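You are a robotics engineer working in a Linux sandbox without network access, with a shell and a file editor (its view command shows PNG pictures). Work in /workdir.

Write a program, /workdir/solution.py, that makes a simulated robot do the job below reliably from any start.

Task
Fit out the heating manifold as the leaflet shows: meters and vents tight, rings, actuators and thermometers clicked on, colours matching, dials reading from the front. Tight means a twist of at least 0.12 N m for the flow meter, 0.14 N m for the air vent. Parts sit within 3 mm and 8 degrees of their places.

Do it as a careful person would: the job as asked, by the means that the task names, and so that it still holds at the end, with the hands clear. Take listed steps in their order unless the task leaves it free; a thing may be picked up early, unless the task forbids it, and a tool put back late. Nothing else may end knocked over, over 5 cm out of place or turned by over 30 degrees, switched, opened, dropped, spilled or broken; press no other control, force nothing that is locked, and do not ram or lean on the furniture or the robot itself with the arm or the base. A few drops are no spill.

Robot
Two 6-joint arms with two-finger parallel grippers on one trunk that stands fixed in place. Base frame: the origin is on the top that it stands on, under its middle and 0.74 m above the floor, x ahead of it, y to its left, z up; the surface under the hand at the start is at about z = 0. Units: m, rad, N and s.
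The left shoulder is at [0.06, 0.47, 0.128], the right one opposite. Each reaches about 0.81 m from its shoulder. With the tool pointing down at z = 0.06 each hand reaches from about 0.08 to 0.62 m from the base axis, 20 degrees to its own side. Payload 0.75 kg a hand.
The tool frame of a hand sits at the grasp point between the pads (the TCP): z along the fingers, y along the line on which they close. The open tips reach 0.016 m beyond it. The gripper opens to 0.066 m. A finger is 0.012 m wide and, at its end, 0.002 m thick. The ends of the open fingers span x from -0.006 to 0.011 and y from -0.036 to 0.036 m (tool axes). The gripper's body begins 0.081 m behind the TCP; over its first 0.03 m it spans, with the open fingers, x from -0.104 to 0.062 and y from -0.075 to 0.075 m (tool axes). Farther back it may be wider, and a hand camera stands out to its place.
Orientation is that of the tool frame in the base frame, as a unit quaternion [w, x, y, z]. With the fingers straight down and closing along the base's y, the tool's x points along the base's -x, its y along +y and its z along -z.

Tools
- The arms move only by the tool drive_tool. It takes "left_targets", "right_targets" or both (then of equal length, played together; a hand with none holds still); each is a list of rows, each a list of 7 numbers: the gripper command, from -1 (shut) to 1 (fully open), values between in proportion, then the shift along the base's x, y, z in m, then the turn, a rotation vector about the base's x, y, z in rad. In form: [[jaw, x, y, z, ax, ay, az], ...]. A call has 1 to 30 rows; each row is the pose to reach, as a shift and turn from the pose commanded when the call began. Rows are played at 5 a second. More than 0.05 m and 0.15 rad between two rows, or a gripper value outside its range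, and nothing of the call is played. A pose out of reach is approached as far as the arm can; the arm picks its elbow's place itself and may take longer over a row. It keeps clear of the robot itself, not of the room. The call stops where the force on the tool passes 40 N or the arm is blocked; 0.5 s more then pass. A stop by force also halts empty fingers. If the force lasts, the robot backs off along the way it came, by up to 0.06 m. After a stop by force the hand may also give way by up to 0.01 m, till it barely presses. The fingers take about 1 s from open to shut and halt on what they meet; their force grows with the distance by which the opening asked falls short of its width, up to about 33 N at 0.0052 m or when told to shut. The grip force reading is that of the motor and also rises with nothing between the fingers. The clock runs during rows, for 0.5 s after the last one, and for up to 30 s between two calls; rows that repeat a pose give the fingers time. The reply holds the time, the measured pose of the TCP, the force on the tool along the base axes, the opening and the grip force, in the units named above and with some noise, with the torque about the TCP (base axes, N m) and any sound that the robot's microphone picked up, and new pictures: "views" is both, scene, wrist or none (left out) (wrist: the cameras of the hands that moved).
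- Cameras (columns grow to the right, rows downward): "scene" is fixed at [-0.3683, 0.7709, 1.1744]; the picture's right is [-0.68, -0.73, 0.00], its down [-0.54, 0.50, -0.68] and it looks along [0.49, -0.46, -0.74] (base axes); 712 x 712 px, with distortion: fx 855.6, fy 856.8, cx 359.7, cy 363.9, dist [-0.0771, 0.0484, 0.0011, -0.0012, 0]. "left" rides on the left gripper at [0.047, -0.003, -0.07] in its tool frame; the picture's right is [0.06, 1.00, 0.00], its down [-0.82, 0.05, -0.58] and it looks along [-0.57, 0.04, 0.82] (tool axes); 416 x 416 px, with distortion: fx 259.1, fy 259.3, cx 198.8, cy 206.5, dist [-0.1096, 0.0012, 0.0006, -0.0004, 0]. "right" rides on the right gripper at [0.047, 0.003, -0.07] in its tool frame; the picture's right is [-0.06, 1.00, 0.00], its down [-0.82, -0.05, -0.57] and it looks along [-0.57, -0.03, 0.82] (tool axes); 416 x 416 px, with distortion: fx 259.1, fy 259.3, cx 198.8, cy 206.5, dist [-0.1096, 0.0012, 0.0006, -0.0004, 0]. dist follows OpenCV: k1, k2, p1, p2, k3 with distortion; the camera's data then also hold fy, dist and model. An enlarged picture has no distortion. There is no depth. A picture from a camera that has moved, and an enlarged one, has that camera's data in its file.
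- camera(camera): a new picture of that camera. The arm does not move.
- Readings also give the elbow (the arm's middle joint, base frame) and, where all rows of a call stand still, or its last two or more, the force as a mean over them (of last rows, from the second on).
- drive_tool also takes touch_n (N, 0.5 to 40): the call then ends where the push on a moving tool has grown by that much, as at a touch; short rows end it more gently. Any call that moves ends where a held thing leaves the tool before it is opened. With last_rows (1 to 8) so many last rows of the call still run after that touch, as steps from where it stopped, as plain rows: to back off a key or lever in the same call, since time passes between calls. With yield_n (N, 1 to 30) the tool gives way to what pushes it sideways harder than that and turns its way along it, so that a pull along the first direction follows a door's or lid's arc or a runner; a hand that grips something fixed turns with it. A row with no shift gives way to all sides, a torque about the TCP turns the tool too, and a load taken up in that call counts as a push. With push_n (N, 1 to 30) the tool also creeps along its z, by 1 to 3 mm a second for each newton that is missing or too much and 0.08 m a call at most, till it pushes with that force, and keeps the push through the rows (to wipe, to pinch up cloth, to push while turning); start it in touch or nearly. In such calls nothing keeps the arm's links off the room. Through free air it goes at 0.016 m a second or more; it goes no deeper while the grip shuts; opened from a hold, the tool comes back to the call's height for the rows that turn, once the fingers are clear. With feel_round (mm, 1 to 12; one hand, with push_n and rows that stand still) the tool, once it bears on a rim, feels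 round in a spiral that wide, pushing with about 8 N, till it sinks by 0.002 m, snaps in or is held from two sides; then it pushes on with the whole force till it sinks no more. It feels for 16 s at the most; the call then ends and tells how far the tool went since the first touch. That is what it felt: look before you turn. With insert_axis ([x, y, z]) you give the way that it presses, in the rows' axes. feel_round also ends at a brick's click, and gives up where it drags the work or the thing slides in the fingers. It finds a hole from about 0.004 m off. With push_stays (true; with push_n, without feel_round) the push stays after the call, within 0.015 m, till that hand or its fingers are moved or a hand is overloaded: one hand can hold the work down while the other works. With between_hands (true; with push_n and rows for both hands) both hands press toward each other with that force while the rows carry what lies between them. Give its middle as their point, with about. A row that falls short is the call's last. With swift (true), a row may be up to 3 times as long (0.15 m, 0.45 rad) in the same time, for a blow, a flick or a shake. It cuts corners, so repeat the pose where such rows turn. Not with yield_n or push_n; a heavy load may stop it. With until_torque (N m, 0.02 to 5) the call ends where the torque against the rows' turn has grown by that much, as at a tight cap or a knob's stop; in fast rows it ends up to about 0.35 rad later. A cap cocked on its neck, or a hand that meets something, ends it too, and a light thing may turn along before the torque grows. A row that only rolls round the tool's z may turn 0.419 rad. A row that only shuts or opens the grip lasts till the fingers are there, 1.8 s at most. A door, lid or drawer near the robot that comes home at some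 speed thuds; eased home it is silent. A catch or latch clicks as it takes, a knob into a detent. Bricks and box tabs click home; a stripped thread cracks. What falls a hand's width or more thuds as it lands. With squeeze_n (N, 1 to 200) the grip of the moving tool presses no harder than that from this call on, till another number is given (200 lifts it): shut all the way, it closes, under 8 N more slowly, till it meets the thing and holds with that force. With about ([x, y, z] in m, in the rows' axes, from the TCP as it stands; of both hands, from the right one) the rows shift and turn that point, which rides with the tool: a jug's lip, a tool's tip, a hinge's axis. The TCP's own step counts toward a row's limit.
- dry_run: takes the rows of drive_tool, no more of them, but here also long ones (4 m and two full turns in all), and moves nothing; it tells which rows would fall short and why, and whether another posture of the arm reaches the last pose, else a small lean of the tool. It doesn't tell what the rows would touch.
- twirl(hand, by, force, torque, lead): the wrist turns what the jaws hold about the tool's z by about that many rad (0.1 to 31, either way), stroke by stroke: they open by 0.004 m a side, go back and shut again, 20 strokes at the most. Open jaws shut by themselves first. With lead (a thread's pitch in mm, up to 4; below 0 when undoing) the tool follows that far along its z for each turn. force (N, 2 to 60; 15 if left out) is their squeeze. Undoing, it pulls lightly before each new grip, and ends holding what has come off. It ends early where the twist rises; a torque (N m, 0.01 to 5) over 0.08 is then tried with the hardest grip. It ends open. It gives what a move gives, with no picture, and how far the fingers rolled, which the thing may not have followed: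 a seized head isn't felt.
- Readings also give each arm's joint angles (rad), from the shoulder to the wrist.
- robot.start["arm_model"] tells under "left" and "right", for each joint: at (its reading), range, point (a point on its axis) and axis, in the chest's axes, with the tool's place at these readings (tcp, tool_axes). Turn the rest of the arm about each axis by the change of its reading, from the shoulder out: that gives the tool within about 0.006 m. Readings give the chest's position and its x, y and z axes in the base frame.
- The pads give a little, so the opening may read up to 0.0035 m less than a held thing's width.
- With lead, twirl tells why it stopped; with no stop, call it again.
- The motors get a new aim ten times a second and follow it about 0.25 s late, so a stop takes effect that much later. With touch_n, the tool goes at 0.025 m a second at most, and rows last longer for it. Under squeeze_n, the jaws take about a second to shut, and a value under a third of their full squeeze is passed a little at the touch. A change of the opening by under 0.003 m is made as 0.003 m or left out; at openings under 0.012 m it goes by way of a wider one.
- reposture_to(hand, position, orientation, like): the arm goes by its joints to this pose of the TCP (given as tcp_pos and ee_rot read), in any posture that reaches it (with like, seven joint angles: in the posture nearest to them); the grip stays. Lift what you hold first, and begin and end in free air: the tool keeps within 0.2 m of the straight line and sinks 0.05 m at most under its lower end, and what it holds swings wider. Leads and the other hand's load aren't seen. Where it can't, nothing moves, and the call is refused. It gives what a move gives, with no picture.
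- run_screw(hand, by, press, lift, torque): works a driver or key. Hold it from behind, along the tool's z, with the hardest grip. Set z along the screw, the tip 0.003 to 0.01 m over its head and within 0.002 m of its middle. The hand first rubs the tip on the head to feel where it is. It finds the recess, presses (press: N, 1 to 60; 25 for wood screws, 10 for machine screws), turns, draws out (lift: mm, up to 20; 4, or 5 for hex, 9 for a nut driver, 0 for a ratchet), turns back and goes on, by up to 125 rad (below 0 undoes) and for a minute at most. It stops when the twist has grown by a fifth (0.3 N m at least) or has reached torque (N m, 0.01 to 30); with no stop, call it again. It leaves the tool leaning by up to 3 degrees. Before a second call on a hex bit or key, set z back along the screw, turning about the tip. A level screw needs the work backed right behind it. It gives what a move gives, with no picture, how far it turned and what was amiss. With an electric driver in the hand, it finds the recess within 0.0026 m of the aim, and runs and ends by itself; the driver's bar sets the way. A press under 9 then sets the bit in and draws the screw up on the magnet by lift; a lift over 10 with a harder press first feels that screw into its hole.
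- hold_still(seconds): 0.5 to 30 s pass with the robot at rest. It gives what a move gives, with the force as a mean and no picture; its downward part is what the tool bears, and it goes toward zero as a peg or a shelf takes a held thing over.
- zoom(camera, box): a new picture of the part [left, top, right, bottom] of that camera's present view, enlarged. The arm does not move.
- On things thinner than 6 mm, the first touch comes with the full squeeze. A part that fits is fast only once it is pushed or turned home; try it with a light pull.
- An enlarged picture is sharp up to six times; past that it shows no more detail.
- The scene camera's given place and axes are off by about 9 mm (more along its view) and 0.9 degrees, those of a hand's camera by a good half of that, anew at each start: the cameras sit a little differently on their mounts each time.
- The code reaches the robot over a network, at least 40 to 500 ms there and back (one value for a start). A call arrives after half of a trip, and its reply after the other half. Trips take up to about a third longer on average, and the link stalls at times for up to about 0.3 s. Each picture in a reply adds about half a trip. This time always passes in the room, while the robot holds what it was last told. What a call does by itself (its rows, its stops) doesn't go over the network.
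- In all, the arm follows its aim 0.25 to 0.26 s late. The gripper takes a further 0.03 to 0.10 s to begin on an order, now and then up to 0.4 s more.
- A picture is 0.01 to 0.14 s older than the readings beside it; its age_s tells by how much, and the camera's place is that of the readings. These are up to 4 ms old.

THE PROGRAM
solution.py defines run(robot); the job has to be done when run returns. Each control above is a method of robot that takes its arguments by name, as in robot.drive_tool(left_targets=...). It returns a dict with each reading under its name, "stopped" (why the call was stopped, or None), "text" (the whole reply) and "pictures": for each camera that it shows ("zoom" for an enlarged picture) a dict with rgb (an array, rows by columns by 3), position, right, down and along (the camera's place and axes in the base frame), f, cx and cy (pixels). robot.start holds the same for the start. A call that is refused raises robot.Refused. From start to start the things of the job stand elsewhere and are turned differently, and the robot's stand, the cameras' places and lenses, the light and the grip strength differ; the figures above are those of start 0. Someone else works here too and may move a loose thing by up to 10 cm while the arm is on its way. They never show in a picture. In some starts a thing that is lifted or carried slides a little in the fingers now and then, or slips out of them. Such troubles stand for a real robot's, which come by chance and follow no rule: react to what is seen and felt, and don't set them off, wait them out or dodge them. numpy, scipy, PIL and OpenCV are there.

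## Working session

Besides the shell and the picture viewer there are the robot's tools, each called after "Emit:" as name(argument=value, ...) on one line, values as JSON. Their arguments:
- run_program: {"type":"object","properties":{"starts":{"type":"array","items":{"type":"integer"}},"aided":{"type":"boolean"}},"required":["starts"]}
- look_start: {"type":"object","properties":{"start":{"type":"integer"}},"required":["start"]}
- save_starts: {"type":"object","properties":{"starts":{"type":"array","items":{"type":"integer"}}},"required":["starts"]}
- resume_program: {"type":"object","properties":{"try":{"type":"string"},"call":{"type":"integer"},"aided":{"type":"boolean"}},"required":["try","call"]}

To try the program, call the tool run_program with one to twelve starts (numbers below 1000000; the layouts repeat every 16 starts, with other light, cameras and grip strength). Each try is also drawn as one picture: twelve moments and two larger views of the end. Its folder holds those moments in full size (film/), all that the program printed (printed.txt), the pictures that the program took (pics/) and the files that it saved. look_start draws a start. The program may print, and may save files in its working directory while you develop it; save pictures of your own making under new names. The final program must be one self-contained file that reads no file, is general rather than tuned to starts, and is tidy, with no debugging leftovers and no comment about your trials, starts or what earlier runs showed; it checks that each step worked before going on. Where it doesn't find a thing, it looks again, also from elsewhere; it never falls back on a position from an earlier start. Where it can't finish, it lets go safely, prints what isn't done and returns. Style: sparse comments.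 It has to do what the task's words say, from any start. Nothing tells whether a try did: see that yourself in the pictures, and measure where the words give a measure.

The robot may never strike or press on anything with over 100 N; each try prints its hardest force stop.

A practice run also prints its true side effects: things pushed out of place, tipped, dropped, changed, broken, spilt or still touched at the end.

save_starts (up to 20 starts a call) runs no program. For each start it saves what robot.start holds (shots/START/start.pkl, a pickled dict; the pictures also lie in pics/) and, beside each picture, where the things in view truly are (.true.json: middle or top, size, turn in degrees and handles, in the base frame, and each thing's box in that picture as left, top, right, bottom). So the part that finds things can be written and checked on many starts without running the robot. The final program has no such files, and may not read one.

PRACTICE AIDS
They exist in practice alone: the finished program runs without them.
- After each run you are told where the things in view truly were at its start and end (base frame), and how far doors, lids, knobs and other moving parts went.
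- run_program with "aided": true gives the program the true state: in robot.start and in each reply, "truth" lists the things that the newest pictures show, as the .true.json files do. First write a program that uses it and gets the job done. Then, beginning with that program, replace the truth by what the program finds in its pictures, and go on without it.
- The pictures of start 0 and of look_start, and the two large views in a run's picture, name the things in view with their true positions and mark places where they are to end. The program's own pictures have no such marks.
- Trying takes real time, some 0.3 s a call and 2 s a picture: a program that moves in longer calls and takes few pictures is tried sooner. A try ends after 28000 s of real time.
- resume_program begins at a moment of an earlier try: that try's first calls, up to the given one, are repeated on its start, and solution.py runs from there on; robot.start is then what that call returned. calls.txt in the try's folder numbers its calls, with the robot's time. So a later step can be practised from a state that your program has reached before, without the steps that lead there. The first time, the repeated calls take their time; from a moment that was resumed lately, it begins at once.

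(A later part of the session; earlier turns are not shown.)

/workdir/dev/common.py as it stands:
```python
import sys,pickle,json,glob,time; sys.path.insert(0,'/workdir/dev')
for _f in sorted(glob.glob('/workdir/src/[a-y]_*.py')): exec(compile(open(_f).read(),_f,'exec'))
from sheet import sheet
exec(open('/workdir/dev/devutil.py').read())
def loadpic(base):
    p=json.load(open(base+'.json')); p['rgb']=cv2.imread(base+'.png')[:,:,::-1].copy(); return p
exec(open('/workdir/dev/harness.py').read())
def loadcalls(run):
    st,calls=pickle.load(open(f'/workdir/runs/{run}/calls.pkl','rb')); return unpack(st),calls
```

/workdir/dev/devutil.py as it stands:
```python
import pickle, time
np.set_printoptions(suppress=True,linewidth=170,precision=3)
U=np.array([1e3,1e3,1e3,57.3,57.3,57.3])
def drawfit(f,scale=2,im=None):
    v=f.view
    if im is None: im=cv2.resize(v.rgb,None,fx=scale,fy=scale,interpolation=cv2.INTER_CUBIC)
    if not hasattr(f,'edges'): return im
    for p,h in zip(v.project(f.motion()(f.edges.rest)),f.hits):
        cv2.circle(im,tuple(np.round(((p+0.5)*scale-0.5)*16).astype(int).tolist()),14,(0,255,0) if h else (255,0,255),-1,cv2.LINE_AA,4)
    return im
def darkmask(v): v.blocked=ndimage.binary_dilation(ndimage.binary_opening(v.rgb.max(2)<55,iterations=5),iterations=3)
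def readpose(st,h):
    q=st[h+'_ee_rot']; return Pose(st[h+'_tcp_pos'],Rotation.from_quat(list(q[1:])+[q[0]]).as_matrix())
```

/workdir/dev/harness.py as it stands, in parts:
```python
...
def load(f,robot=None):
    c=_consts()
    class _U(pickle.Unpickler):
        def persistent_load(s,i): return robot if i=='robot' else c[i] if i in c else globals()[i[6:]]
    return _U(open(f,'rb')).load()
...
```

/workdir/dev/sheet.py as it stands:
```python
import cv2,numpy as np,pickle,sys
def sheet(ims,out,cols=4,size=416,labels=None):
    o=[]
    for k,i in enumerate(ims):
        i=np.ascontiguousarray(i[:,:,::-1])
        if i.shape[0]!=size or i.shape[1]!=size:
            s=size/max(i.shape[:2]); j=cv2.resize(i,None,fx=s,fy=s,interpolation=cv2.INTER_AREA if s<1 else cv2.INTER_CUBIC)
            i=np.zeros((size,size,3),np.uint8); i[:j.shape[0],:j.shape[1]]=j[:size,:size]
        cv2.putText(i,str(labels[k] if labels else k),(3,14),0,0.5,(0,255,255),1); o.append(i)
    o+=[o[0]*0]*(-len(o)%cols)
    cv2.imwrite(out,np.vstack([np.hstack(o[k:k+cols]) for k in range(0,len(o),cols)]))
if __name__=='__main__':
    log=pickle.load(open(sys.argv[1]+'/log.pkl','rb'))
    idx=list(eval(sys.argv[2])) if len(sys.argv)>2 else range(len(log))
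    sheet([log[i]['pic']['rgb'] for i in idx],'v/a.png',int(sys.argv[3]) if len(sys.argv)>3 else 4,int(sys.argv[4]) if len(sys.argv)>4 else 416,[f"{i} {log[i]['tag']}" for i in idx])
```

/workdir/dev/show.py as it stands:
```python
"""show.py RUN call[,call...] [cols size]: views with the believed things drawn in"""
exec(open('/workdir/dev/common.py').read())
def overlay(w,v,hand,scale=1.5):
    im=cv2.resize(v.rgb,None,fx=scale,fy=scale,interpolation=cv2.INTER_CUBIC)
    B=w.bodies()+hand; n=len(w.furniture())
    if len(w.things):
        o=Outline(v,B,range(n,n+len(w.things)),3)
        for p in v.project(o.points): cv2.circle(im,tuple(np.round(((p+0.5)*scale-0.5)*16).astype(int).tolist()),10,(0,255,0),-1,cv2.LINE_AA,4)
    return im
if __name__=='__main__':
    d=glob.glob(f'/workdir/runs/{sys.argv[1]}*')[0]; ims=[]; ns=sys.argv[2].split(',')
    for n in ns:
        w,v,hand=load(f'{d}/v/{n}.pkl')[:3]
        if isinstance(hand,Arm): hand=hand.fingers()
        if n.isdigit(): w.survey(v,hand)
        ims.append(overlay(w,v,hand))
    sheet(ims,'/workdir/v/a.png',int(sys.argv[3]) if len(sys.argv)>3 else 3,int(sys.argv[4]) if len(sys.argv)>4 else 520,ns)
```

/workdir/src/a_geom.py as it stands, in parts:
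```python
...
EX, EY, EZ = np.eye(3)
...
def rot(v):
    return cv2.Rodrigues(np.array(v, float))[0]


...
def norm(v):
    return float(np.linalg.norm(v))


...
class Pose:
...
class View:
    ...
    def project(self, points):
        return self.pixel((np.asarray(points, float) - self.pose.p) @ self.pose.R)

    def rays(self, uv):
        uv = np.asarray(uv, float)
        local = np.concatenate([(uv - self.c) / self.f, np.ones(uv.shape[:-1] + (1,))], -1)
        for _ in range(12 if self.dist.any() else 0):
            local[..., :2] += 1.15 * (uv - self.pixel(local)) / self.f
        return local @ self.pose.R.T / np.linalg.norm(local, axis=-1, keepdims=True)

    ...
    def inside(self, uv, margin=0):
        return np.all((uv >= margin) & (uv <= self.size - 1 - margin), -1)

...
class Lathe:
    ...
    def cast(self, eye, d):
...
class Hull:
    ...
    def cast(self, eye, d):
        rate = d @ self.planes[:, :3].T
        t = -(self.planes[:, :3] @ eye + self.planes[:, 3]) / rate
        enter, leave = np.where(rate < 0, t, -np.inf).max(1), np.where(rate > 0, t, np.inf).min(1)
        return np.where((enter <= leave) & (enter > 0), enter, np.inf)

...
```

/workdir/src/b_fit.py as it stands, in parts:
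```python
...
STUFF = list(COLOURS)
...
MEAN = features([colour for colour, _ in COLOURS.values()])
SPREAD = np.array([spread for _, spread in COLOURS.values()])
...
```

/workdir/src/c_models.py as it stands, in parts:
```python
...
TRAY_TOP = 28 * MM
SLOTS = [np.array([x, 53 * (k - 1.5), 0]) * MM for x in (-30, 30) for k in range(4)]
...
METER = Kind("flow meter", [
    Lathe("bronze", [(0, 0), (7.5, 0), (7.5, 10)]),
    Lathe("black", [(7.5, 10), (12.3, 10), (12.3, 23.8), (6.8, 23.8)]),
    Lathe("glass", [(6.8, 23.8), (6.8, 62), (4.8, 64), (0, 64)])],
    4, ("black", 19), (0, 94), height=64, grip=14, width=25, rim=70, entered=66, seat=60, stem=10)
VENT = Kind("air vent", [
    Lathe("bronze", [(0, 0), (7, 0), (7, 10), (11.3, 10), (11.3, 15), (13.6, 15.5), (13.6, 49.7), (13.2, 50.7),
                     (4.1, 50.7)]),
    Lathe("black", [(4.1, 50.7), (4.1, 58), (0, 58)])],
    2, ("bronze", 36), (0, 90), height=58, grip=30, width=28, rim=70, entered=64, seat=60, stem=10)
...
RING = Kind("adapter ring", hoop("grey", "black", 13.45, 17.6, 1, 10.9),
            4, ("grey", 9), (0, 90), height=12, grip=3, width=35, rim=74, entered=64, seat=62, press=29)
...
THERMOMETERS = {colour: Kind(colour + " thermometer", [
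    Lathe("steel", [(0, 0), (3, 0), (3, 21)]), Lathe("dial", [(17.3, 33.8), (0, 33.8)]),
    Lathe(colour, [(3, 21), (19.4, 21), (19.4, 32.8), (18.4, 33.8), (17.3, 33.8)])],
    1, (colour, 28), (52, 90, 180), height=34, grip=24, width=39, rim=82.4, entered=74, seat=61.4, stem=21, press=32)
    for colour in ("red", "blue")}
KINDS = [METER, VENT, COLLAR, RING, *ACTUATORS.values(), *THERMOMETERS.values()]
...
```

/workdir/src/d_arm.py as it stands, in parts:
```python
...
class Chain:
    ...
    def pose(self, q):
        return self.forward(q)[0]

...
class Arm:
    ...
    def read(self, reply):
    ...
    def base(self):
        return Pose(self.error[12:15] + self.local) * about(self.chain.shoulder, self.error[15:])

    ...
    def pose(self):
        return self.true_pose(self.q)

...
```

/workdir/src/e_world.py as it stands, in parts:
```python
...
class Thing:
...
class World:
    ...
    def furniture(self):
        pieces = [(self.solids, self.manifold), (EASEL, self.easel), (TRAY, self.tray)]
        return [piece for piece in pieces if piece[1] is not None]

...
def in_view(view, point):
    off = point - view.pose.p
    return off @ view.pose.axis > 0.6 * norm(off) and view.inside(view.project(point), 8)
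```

```bash
cd /workdir; grep -E "found|lost" runs/020_start11/log.txt | cut -c1-110 | head -50; python dev/show.py 020_start11 $(ls runs/020_start11/v | grep -E '^[0-9]+.pkl' | sed 's/.pkl//' | sort -n | sed -n '15,26p' | paste -sd,) 4 450 2>&1 | grep -v -i warn
```

```text
[43 71s]    found lock collar@[158.  -56.   -0.7] tilt 0 view 7 range 0.38
[43 71s]    found adapter ring@[ 241.5 -303.1   -1. ] tilt 0 view 13 range 0.40
[43 71s]    found adapter ring@[ 200.4 -211.6   -1. ] tilt 0 view 13 range 0.36
[43 71s]    found adapter ring@[ 304.8 -204.9   -1. ] tilt 0 view 13 range 0.35
[43 71s]    found green actuator@[ 405.9 -199.3   21. ] tilt 90 view 16 range 0.39
[43 71s]    lost lock collar@[158.4 -55.5  -0.7] tilt 0 view 18
[43 71s]    found adapter ring@[ 340.1 -282.9   -1. ] tilt 0 view 18 range 0.39
[43 71s]    found orange actuator@[ 136.6 -250.5    0.1] tilt 0 view 20 range 0.37
[43 71s]    found adapter ring@[287.5 -66.3  75.6] tilt 90 view 23 range 0.23
[43 71s]    lost adapter ring@[287.5 -66.3  75.6] tilt 90 view 27
[43 71s]    found lock collar@[157.8 -57.5  -0.7] tilt 0 view 27 range 0.43
[43 71s]    found flow meter@[346.1 310.4  18. ] tilt 0 view 27 range 0.36
[43 71s]    found blue thermometer@[287.2 320.    7. ] tilt 0 view 30 range 0.39
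[43 71s]    found lock collar@[158.  258.6  -0.7] tilt 0 view 33 range 0.39
[65 136s]    found purple actuator@[ 400.2 -341.8    0.2] tilt 0 view 65 range 0.35
[145 311s]    lost lock collar@[158.3 -57.1  -0.6] tilt 0 view 145
[145 311s]    found lock collar@[159.  -53.7  12.2] tilt 90 view 145 range 0.32
[161 351s]    lost lock collar@[159.  -53.6  12.2] tilt 90 view 161
[161 351s]    found lock collar@[157.7 -56.4  -0.7] tilt 0 view 161 range 0.29
```

View /workdir/v/a.png

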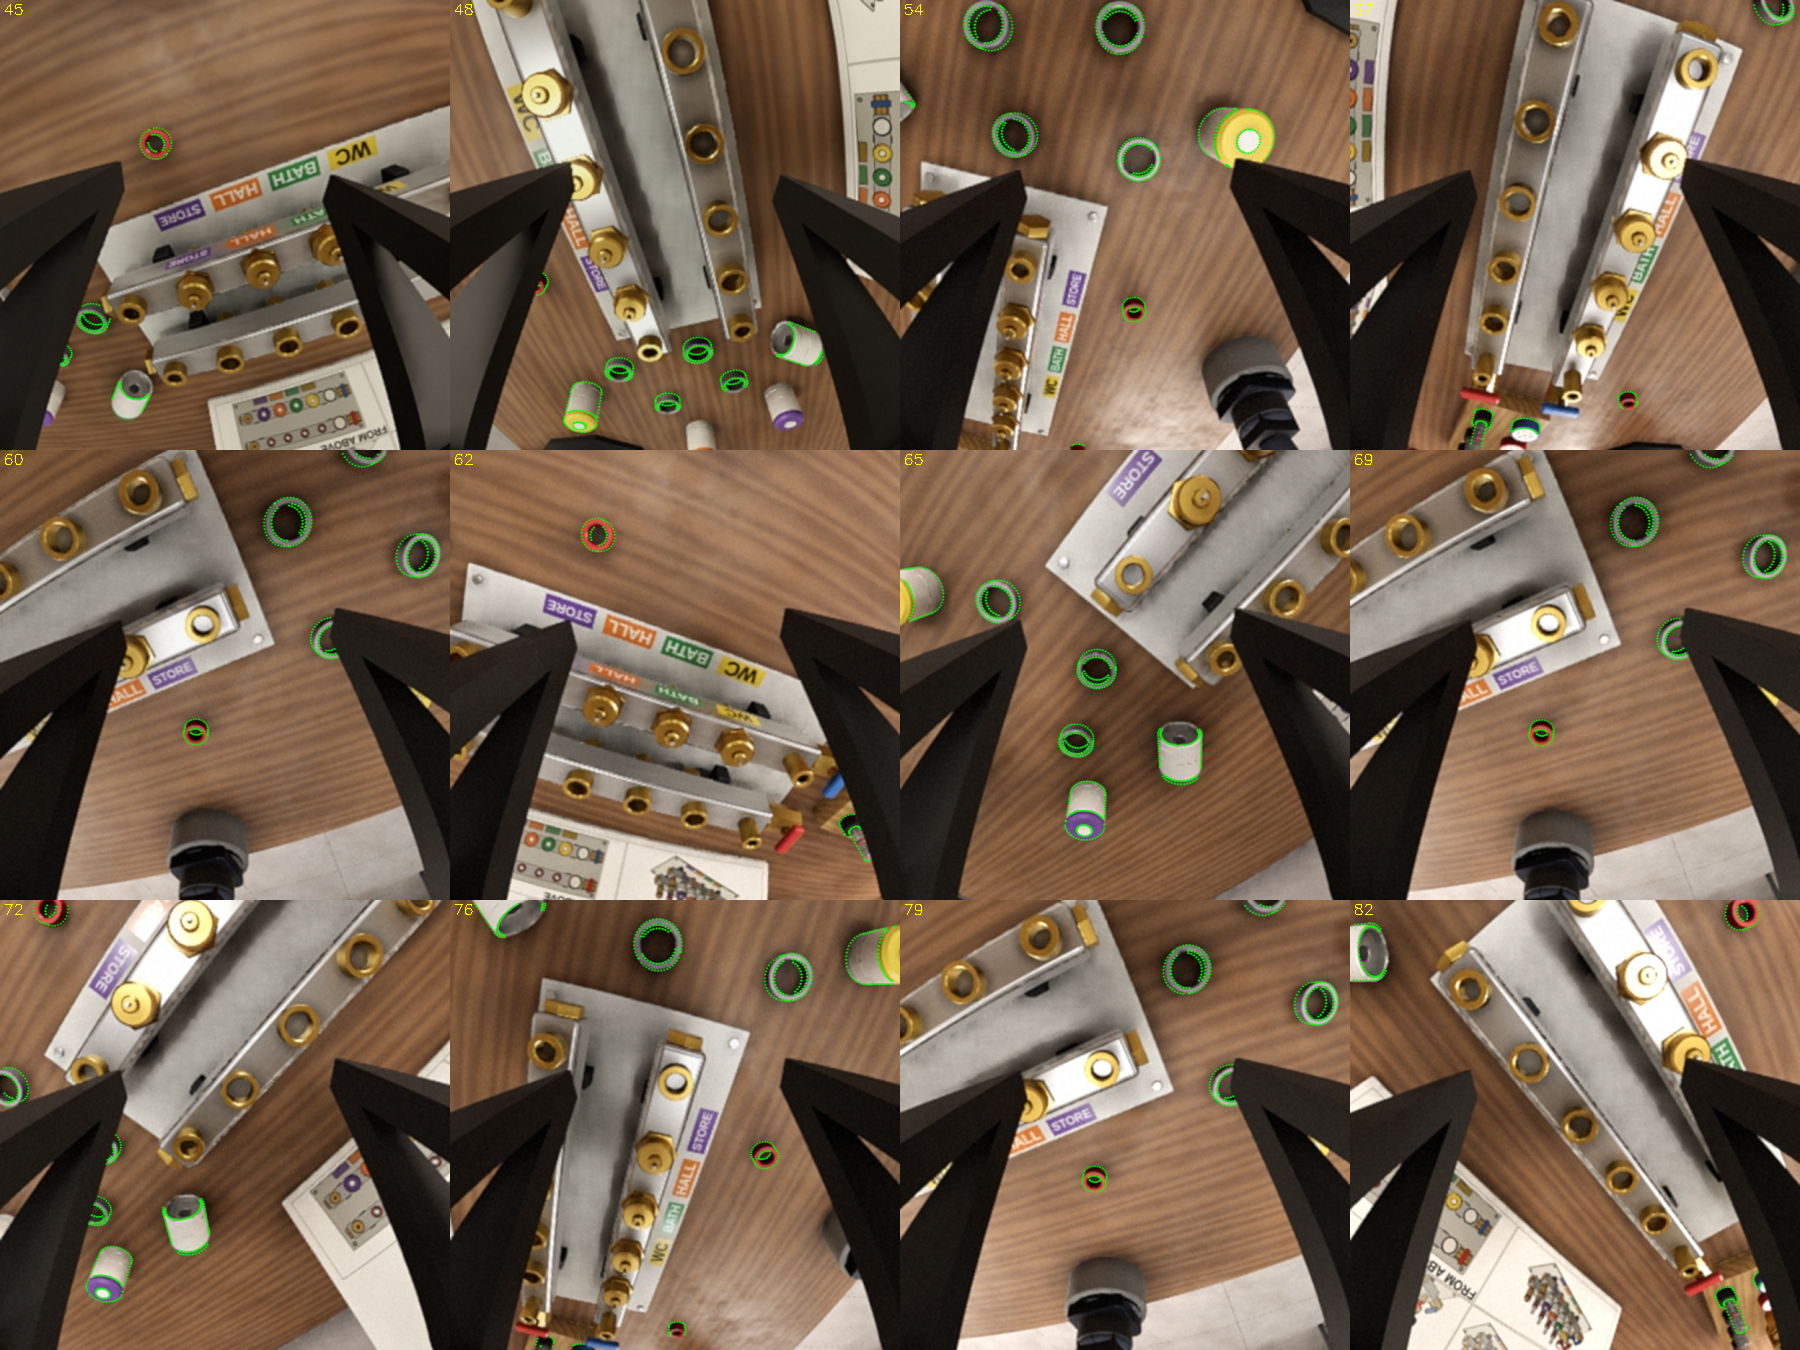

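```bash
cd /workdir; cat > dev/data.py <<'E'
exec(open('/workdir/dev/common.py').read())
NAME={k.name:k for k in KINDS}; NAME['valve adapter ring']=RING
def truth(run):
    """true things in the run's world frame"""
    k=int(run.split('start')[1])%16
    job=load(sorted(glob.glob(f'{run}/ck_*.pkl'),key=lambda f:int(f.split('_')[-1][:-4]))[0]); w=job.world
    T={}
    for f in glob.glob(f'/workdir/shots/{k}/pics/*.true.json'):
        for t in json.load(open(f))['things']:
            if t['name'] not in('air vent','flow meter'): T[(t['name'],tuple(t['centre']))]=t
    out=[]
    for (n,c),t in T.items():
        kind=NAME[n]; a=job.arms[0 if c[1]>0 else 1]; p=a.base()(c); p[2]=c[2]
        near=[x for x in w.things if x.kind.width==kind.width and x.kind.height==kind.height and norm((x.middle-p)[:2])<0.012 and x.upright==(t['tilt']<30)]
        th=Thing(kind,near[0].pose) if near else Thing(kind,Pose(p-EZ*c[2])) if t['tilt']<30 else None
        if th is None: th=Thing(kind,Pose(p-EX*0.026,rot(EY*np.pi/2))); th.vague=True
        else: th.vague=not near
        out.append(th)
    for kind,slot in zip([THERMOMETERS["blue"], THERMOMETERS["red"], VENT, VENT] + [METER] * 4,SLOTS):
        th=Thing(kind,w.tray*Pose(slot+EZ*(TRAY_TOP-kind.stem))); th.vague=False; out.append(th)
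    return job,out
def views(run):
    for f in sorted(glob.glob(f'{run}/v/[0-9]*.pkl'),key=lambda f:int(re.findall(r'\d+',f)[-1])):
        if f[-5].isdigit(): yield load(f)
E
cat > dev/u3.py <<'E'
exec(open('/workdir/dev/data.py').read())
S={}
for run in sorted(glob.glob('/workdir/runs/020*')):
    job,T=truth(run); w=job.world; T=[t for t in T if not t.vague]
    print(run[-8:],len(T))
    for _,v,hand in views(run):
        for t in T:
            if norm(t.middle-v.pose.p)<.42 and in_view(v,t.middle):
                uv=v.project(t.middle); r=int(t.kind.radius*260/((t.middle-v.pose.p)@v.pose.axis))+2
                g=np.stack(np.meshgrid(np.arange(-r,r),np.arange(-r,r)),-1)+np.round(uv).astype(int)
                d,st,ow=cast([t.body]+w.furniture()+[x.body for x in T if x is not t]+hand,v.pose.p,v.rays(g.reshape(-1,2)))
                for s in np.unique(st[ow==0]):
                    m=ndimage.binary_erosion(((st==s)&(ow==0)).reshape(g.shape[:2]))&v.inside(g)
                    if m.sum()>3:
                        x=v.tones[g[m][:,1],g[m][:,0]]; S.setdefault((STUFF[s],t.kind.name.split()[-1]),[]).append(x[np.random.permutation(len(x))[:25]])
for (s,n),x in sorted(S.items()):
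    x=np.concatenate(x); lo,m,hi=np.percentile(x,[7,50,93],0); c=(lo+hi)/2
    L=c[0]+(2*c[1]+c[2])/3; rgb=np.exp([L,L-c[1],L-c[1]-c[2]])-10
    print(f'{s:7}{n:12}{len(x):6} centre',rgb.round(),'feat',c.round(2),'sd',((hi-lo)/2.95).round(2),'| model',MEAN[STUFF.index(s)].round(2),SPREAD[STUFF.index(s)])
E
python dev/u3.py
```

```text
0_start1 17
_start11 17
_start14 14
0_start2 14
0_start6 20
0_start9 15
black  actuator       800 centre [88. 81. 73.] feat [4.51 0.08 0.08] sd [0.27 0.02 0.03] | model [3.51 0.06 0.03] [0.35 0.06 0.08]
black  meter         5625 centre [24. 17. 11.] feat [3.28 0.24 0.27] sd [0.45 0.1  0.16] | model [3.51 0.06 0.03] [0.35 0.06 0.08]
black  ring          6177 centre [33. 27. 23.] feat [3.63 0.15 0.1 ] sd [0.44 0.05 0.05] | model [3.51 0.06 0.03] [0.35 0.06 0.08]
black  vent          1825 centre [35. 25. 14.] feat [3.51 0.24 0.4 ] sd [0.58 0.12 0.26] | model [3.51 0.06 0.03] [0.35 0.06 0.08]
blue   thermometer   2736 centre [50. 60. 83.] feat [ 4.3  -0.16 -0.28] sd [0.43 0.2  0.17] | model [ 4.65 -0.48 -0.48] [0.3  0.14 0.12]
bronze vent          1900 centre [114.  69.  22.] feat [4.22 0.45 0.91] sd [0.48 0.17 0.23] | model [4.19 0.41 0.98] [0.4  0.16 0.25]
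dial   thermometer   4299 centre [193. 184. 180.] feat [5.28 0.05 0.02] sd [0.12 0.04 0.04] | model [5.49 0.01 0.01] [0.12 0.04 0.04]
glass  meter         5575 centre [94. 68. 59.] feat [4.41 0.28 0.12] sd [0.28 0.15 0.06] | model [4.71 0.09 0.1 ] [0.35 0.07 0.09]
green  actuator      1478 centre [50. 83. 47.] feat [ 4.23 -0.44  0.49] sd [0.29 0.15 0.1 ] | model [ 4.48 -0.73  0.55] [0.3  0.2  0.16]
grey   ring          7175 centre [81. 72. 66.] feat [4.41 0.1  0.07] sd [0.41 0.04 0.04] | model [4.75 0.02 0.03] [0.4  0.04 0.05]
orange actuator       100 centre [189. 116.  66.] feat [4.82 0.46 0.51] sd [0.13 0.05 0.08] | model [4.74 0.58 0.73] [0.25 0.13 0.22]
purple actuator       450 centre [ 97.  66. 119.] feat [ 4.62  0.34 -0.52] sd [0.15 0.05 0.09] | model [ 4.65  0.41 -0.7 ] [0.28 0.12 0.2 ]
red    collar        5930 centre [94. 25. 19.] feat [3.85 1.11 0.17] sd [0.55 0.27 0.08] | model [4.28 1.29 0.06] [0.3  0.18 0.11]
red    thermometer   1622 centre [97. 30. 20.] feat [3.93 0.98 0.28] sd [0.58 0.37 0.16] | model [4.28 1.29 0.06] [0.3  0.18 0.11]
white  actuator      2775 centre [132. 115. 102.] feat [4.83 0.13 0.11] sd [0.34 0.06 0.06] | model [5.14 0.05 0.08] [0.28 0.04 0.05]
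wine   collar        5272 centre [42.  5.  4.] feat [3.1  1.25 0.09] sd [0.35 0.23 0.06] | model [3.38 1.3  0.  ] [0.55 0.4  0.1 ]
yellow actuator       275 centre [188. 169.  76.] feat [4.97 0.1  0.74] sd [0.18 0.07 0.18] | model [4.91 0.14 1.03] [0.25 0.05 0.25]
```

```bash
cd /workdir; ls; ls src dev exp runs | head -150; wc -l src/*
```

```text
build.py
dev
exp
old
pics
runs
shots
solution.py
src
start0
v
dev:
ba0.pkl
cam0.py
camposes13.pkl
camposes15.pkl
camposes8.pkl
common.py
data.py
devutil.py
dials.pkl
engine0.py
fitgen.py
fitgen2.py
fitman.py
fitman2.py
furn.pkl
harness.py
hdr0.py
man1.py
manposes.pkl
manq.pkl
pics.py
sheet.py
show.py
t1.py
t10.py
t11.py
t12.py
t13.py
t14.py
t15.py
t16.py
t17.py
t18.py
t2.py
t3.py
t4.py
t5.py
t6.py
t7.py
t8.py
t9.py
u1.py
u2.py
u3.py

exp:
e1.py
e10.py
e11.py
e12.py
e2.py
e3.py
e4.py
e5.py
e6.py
e7.py
e8.py
e9.py
f1.py
lib1.py

runs:
002_start13
003_start13
004_start13
005_start13
005_start15
005_start8
006_start0
007_start0
008_start0
009_start0
010_start0
011_start0
012_start0
013_start0
014_start0
015_start0
016_start0
017_start0
018_start0
019_start0
020_start1
020_start11
020_start14
020_start2
020_start6
020_start9

src:
a_geom.py
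b_fit.py
c_models.py
d_arm.py
e_world.py
f_plan.py
g_job.py
  256 src/a_geom.py
  225 src/b_fit.py
  126 src/c_models.py
  366 src/d_arm.py
  326 src/e_world.py
  227 src/f_plan.py
  397 src/g_job.py
 1923 total
```

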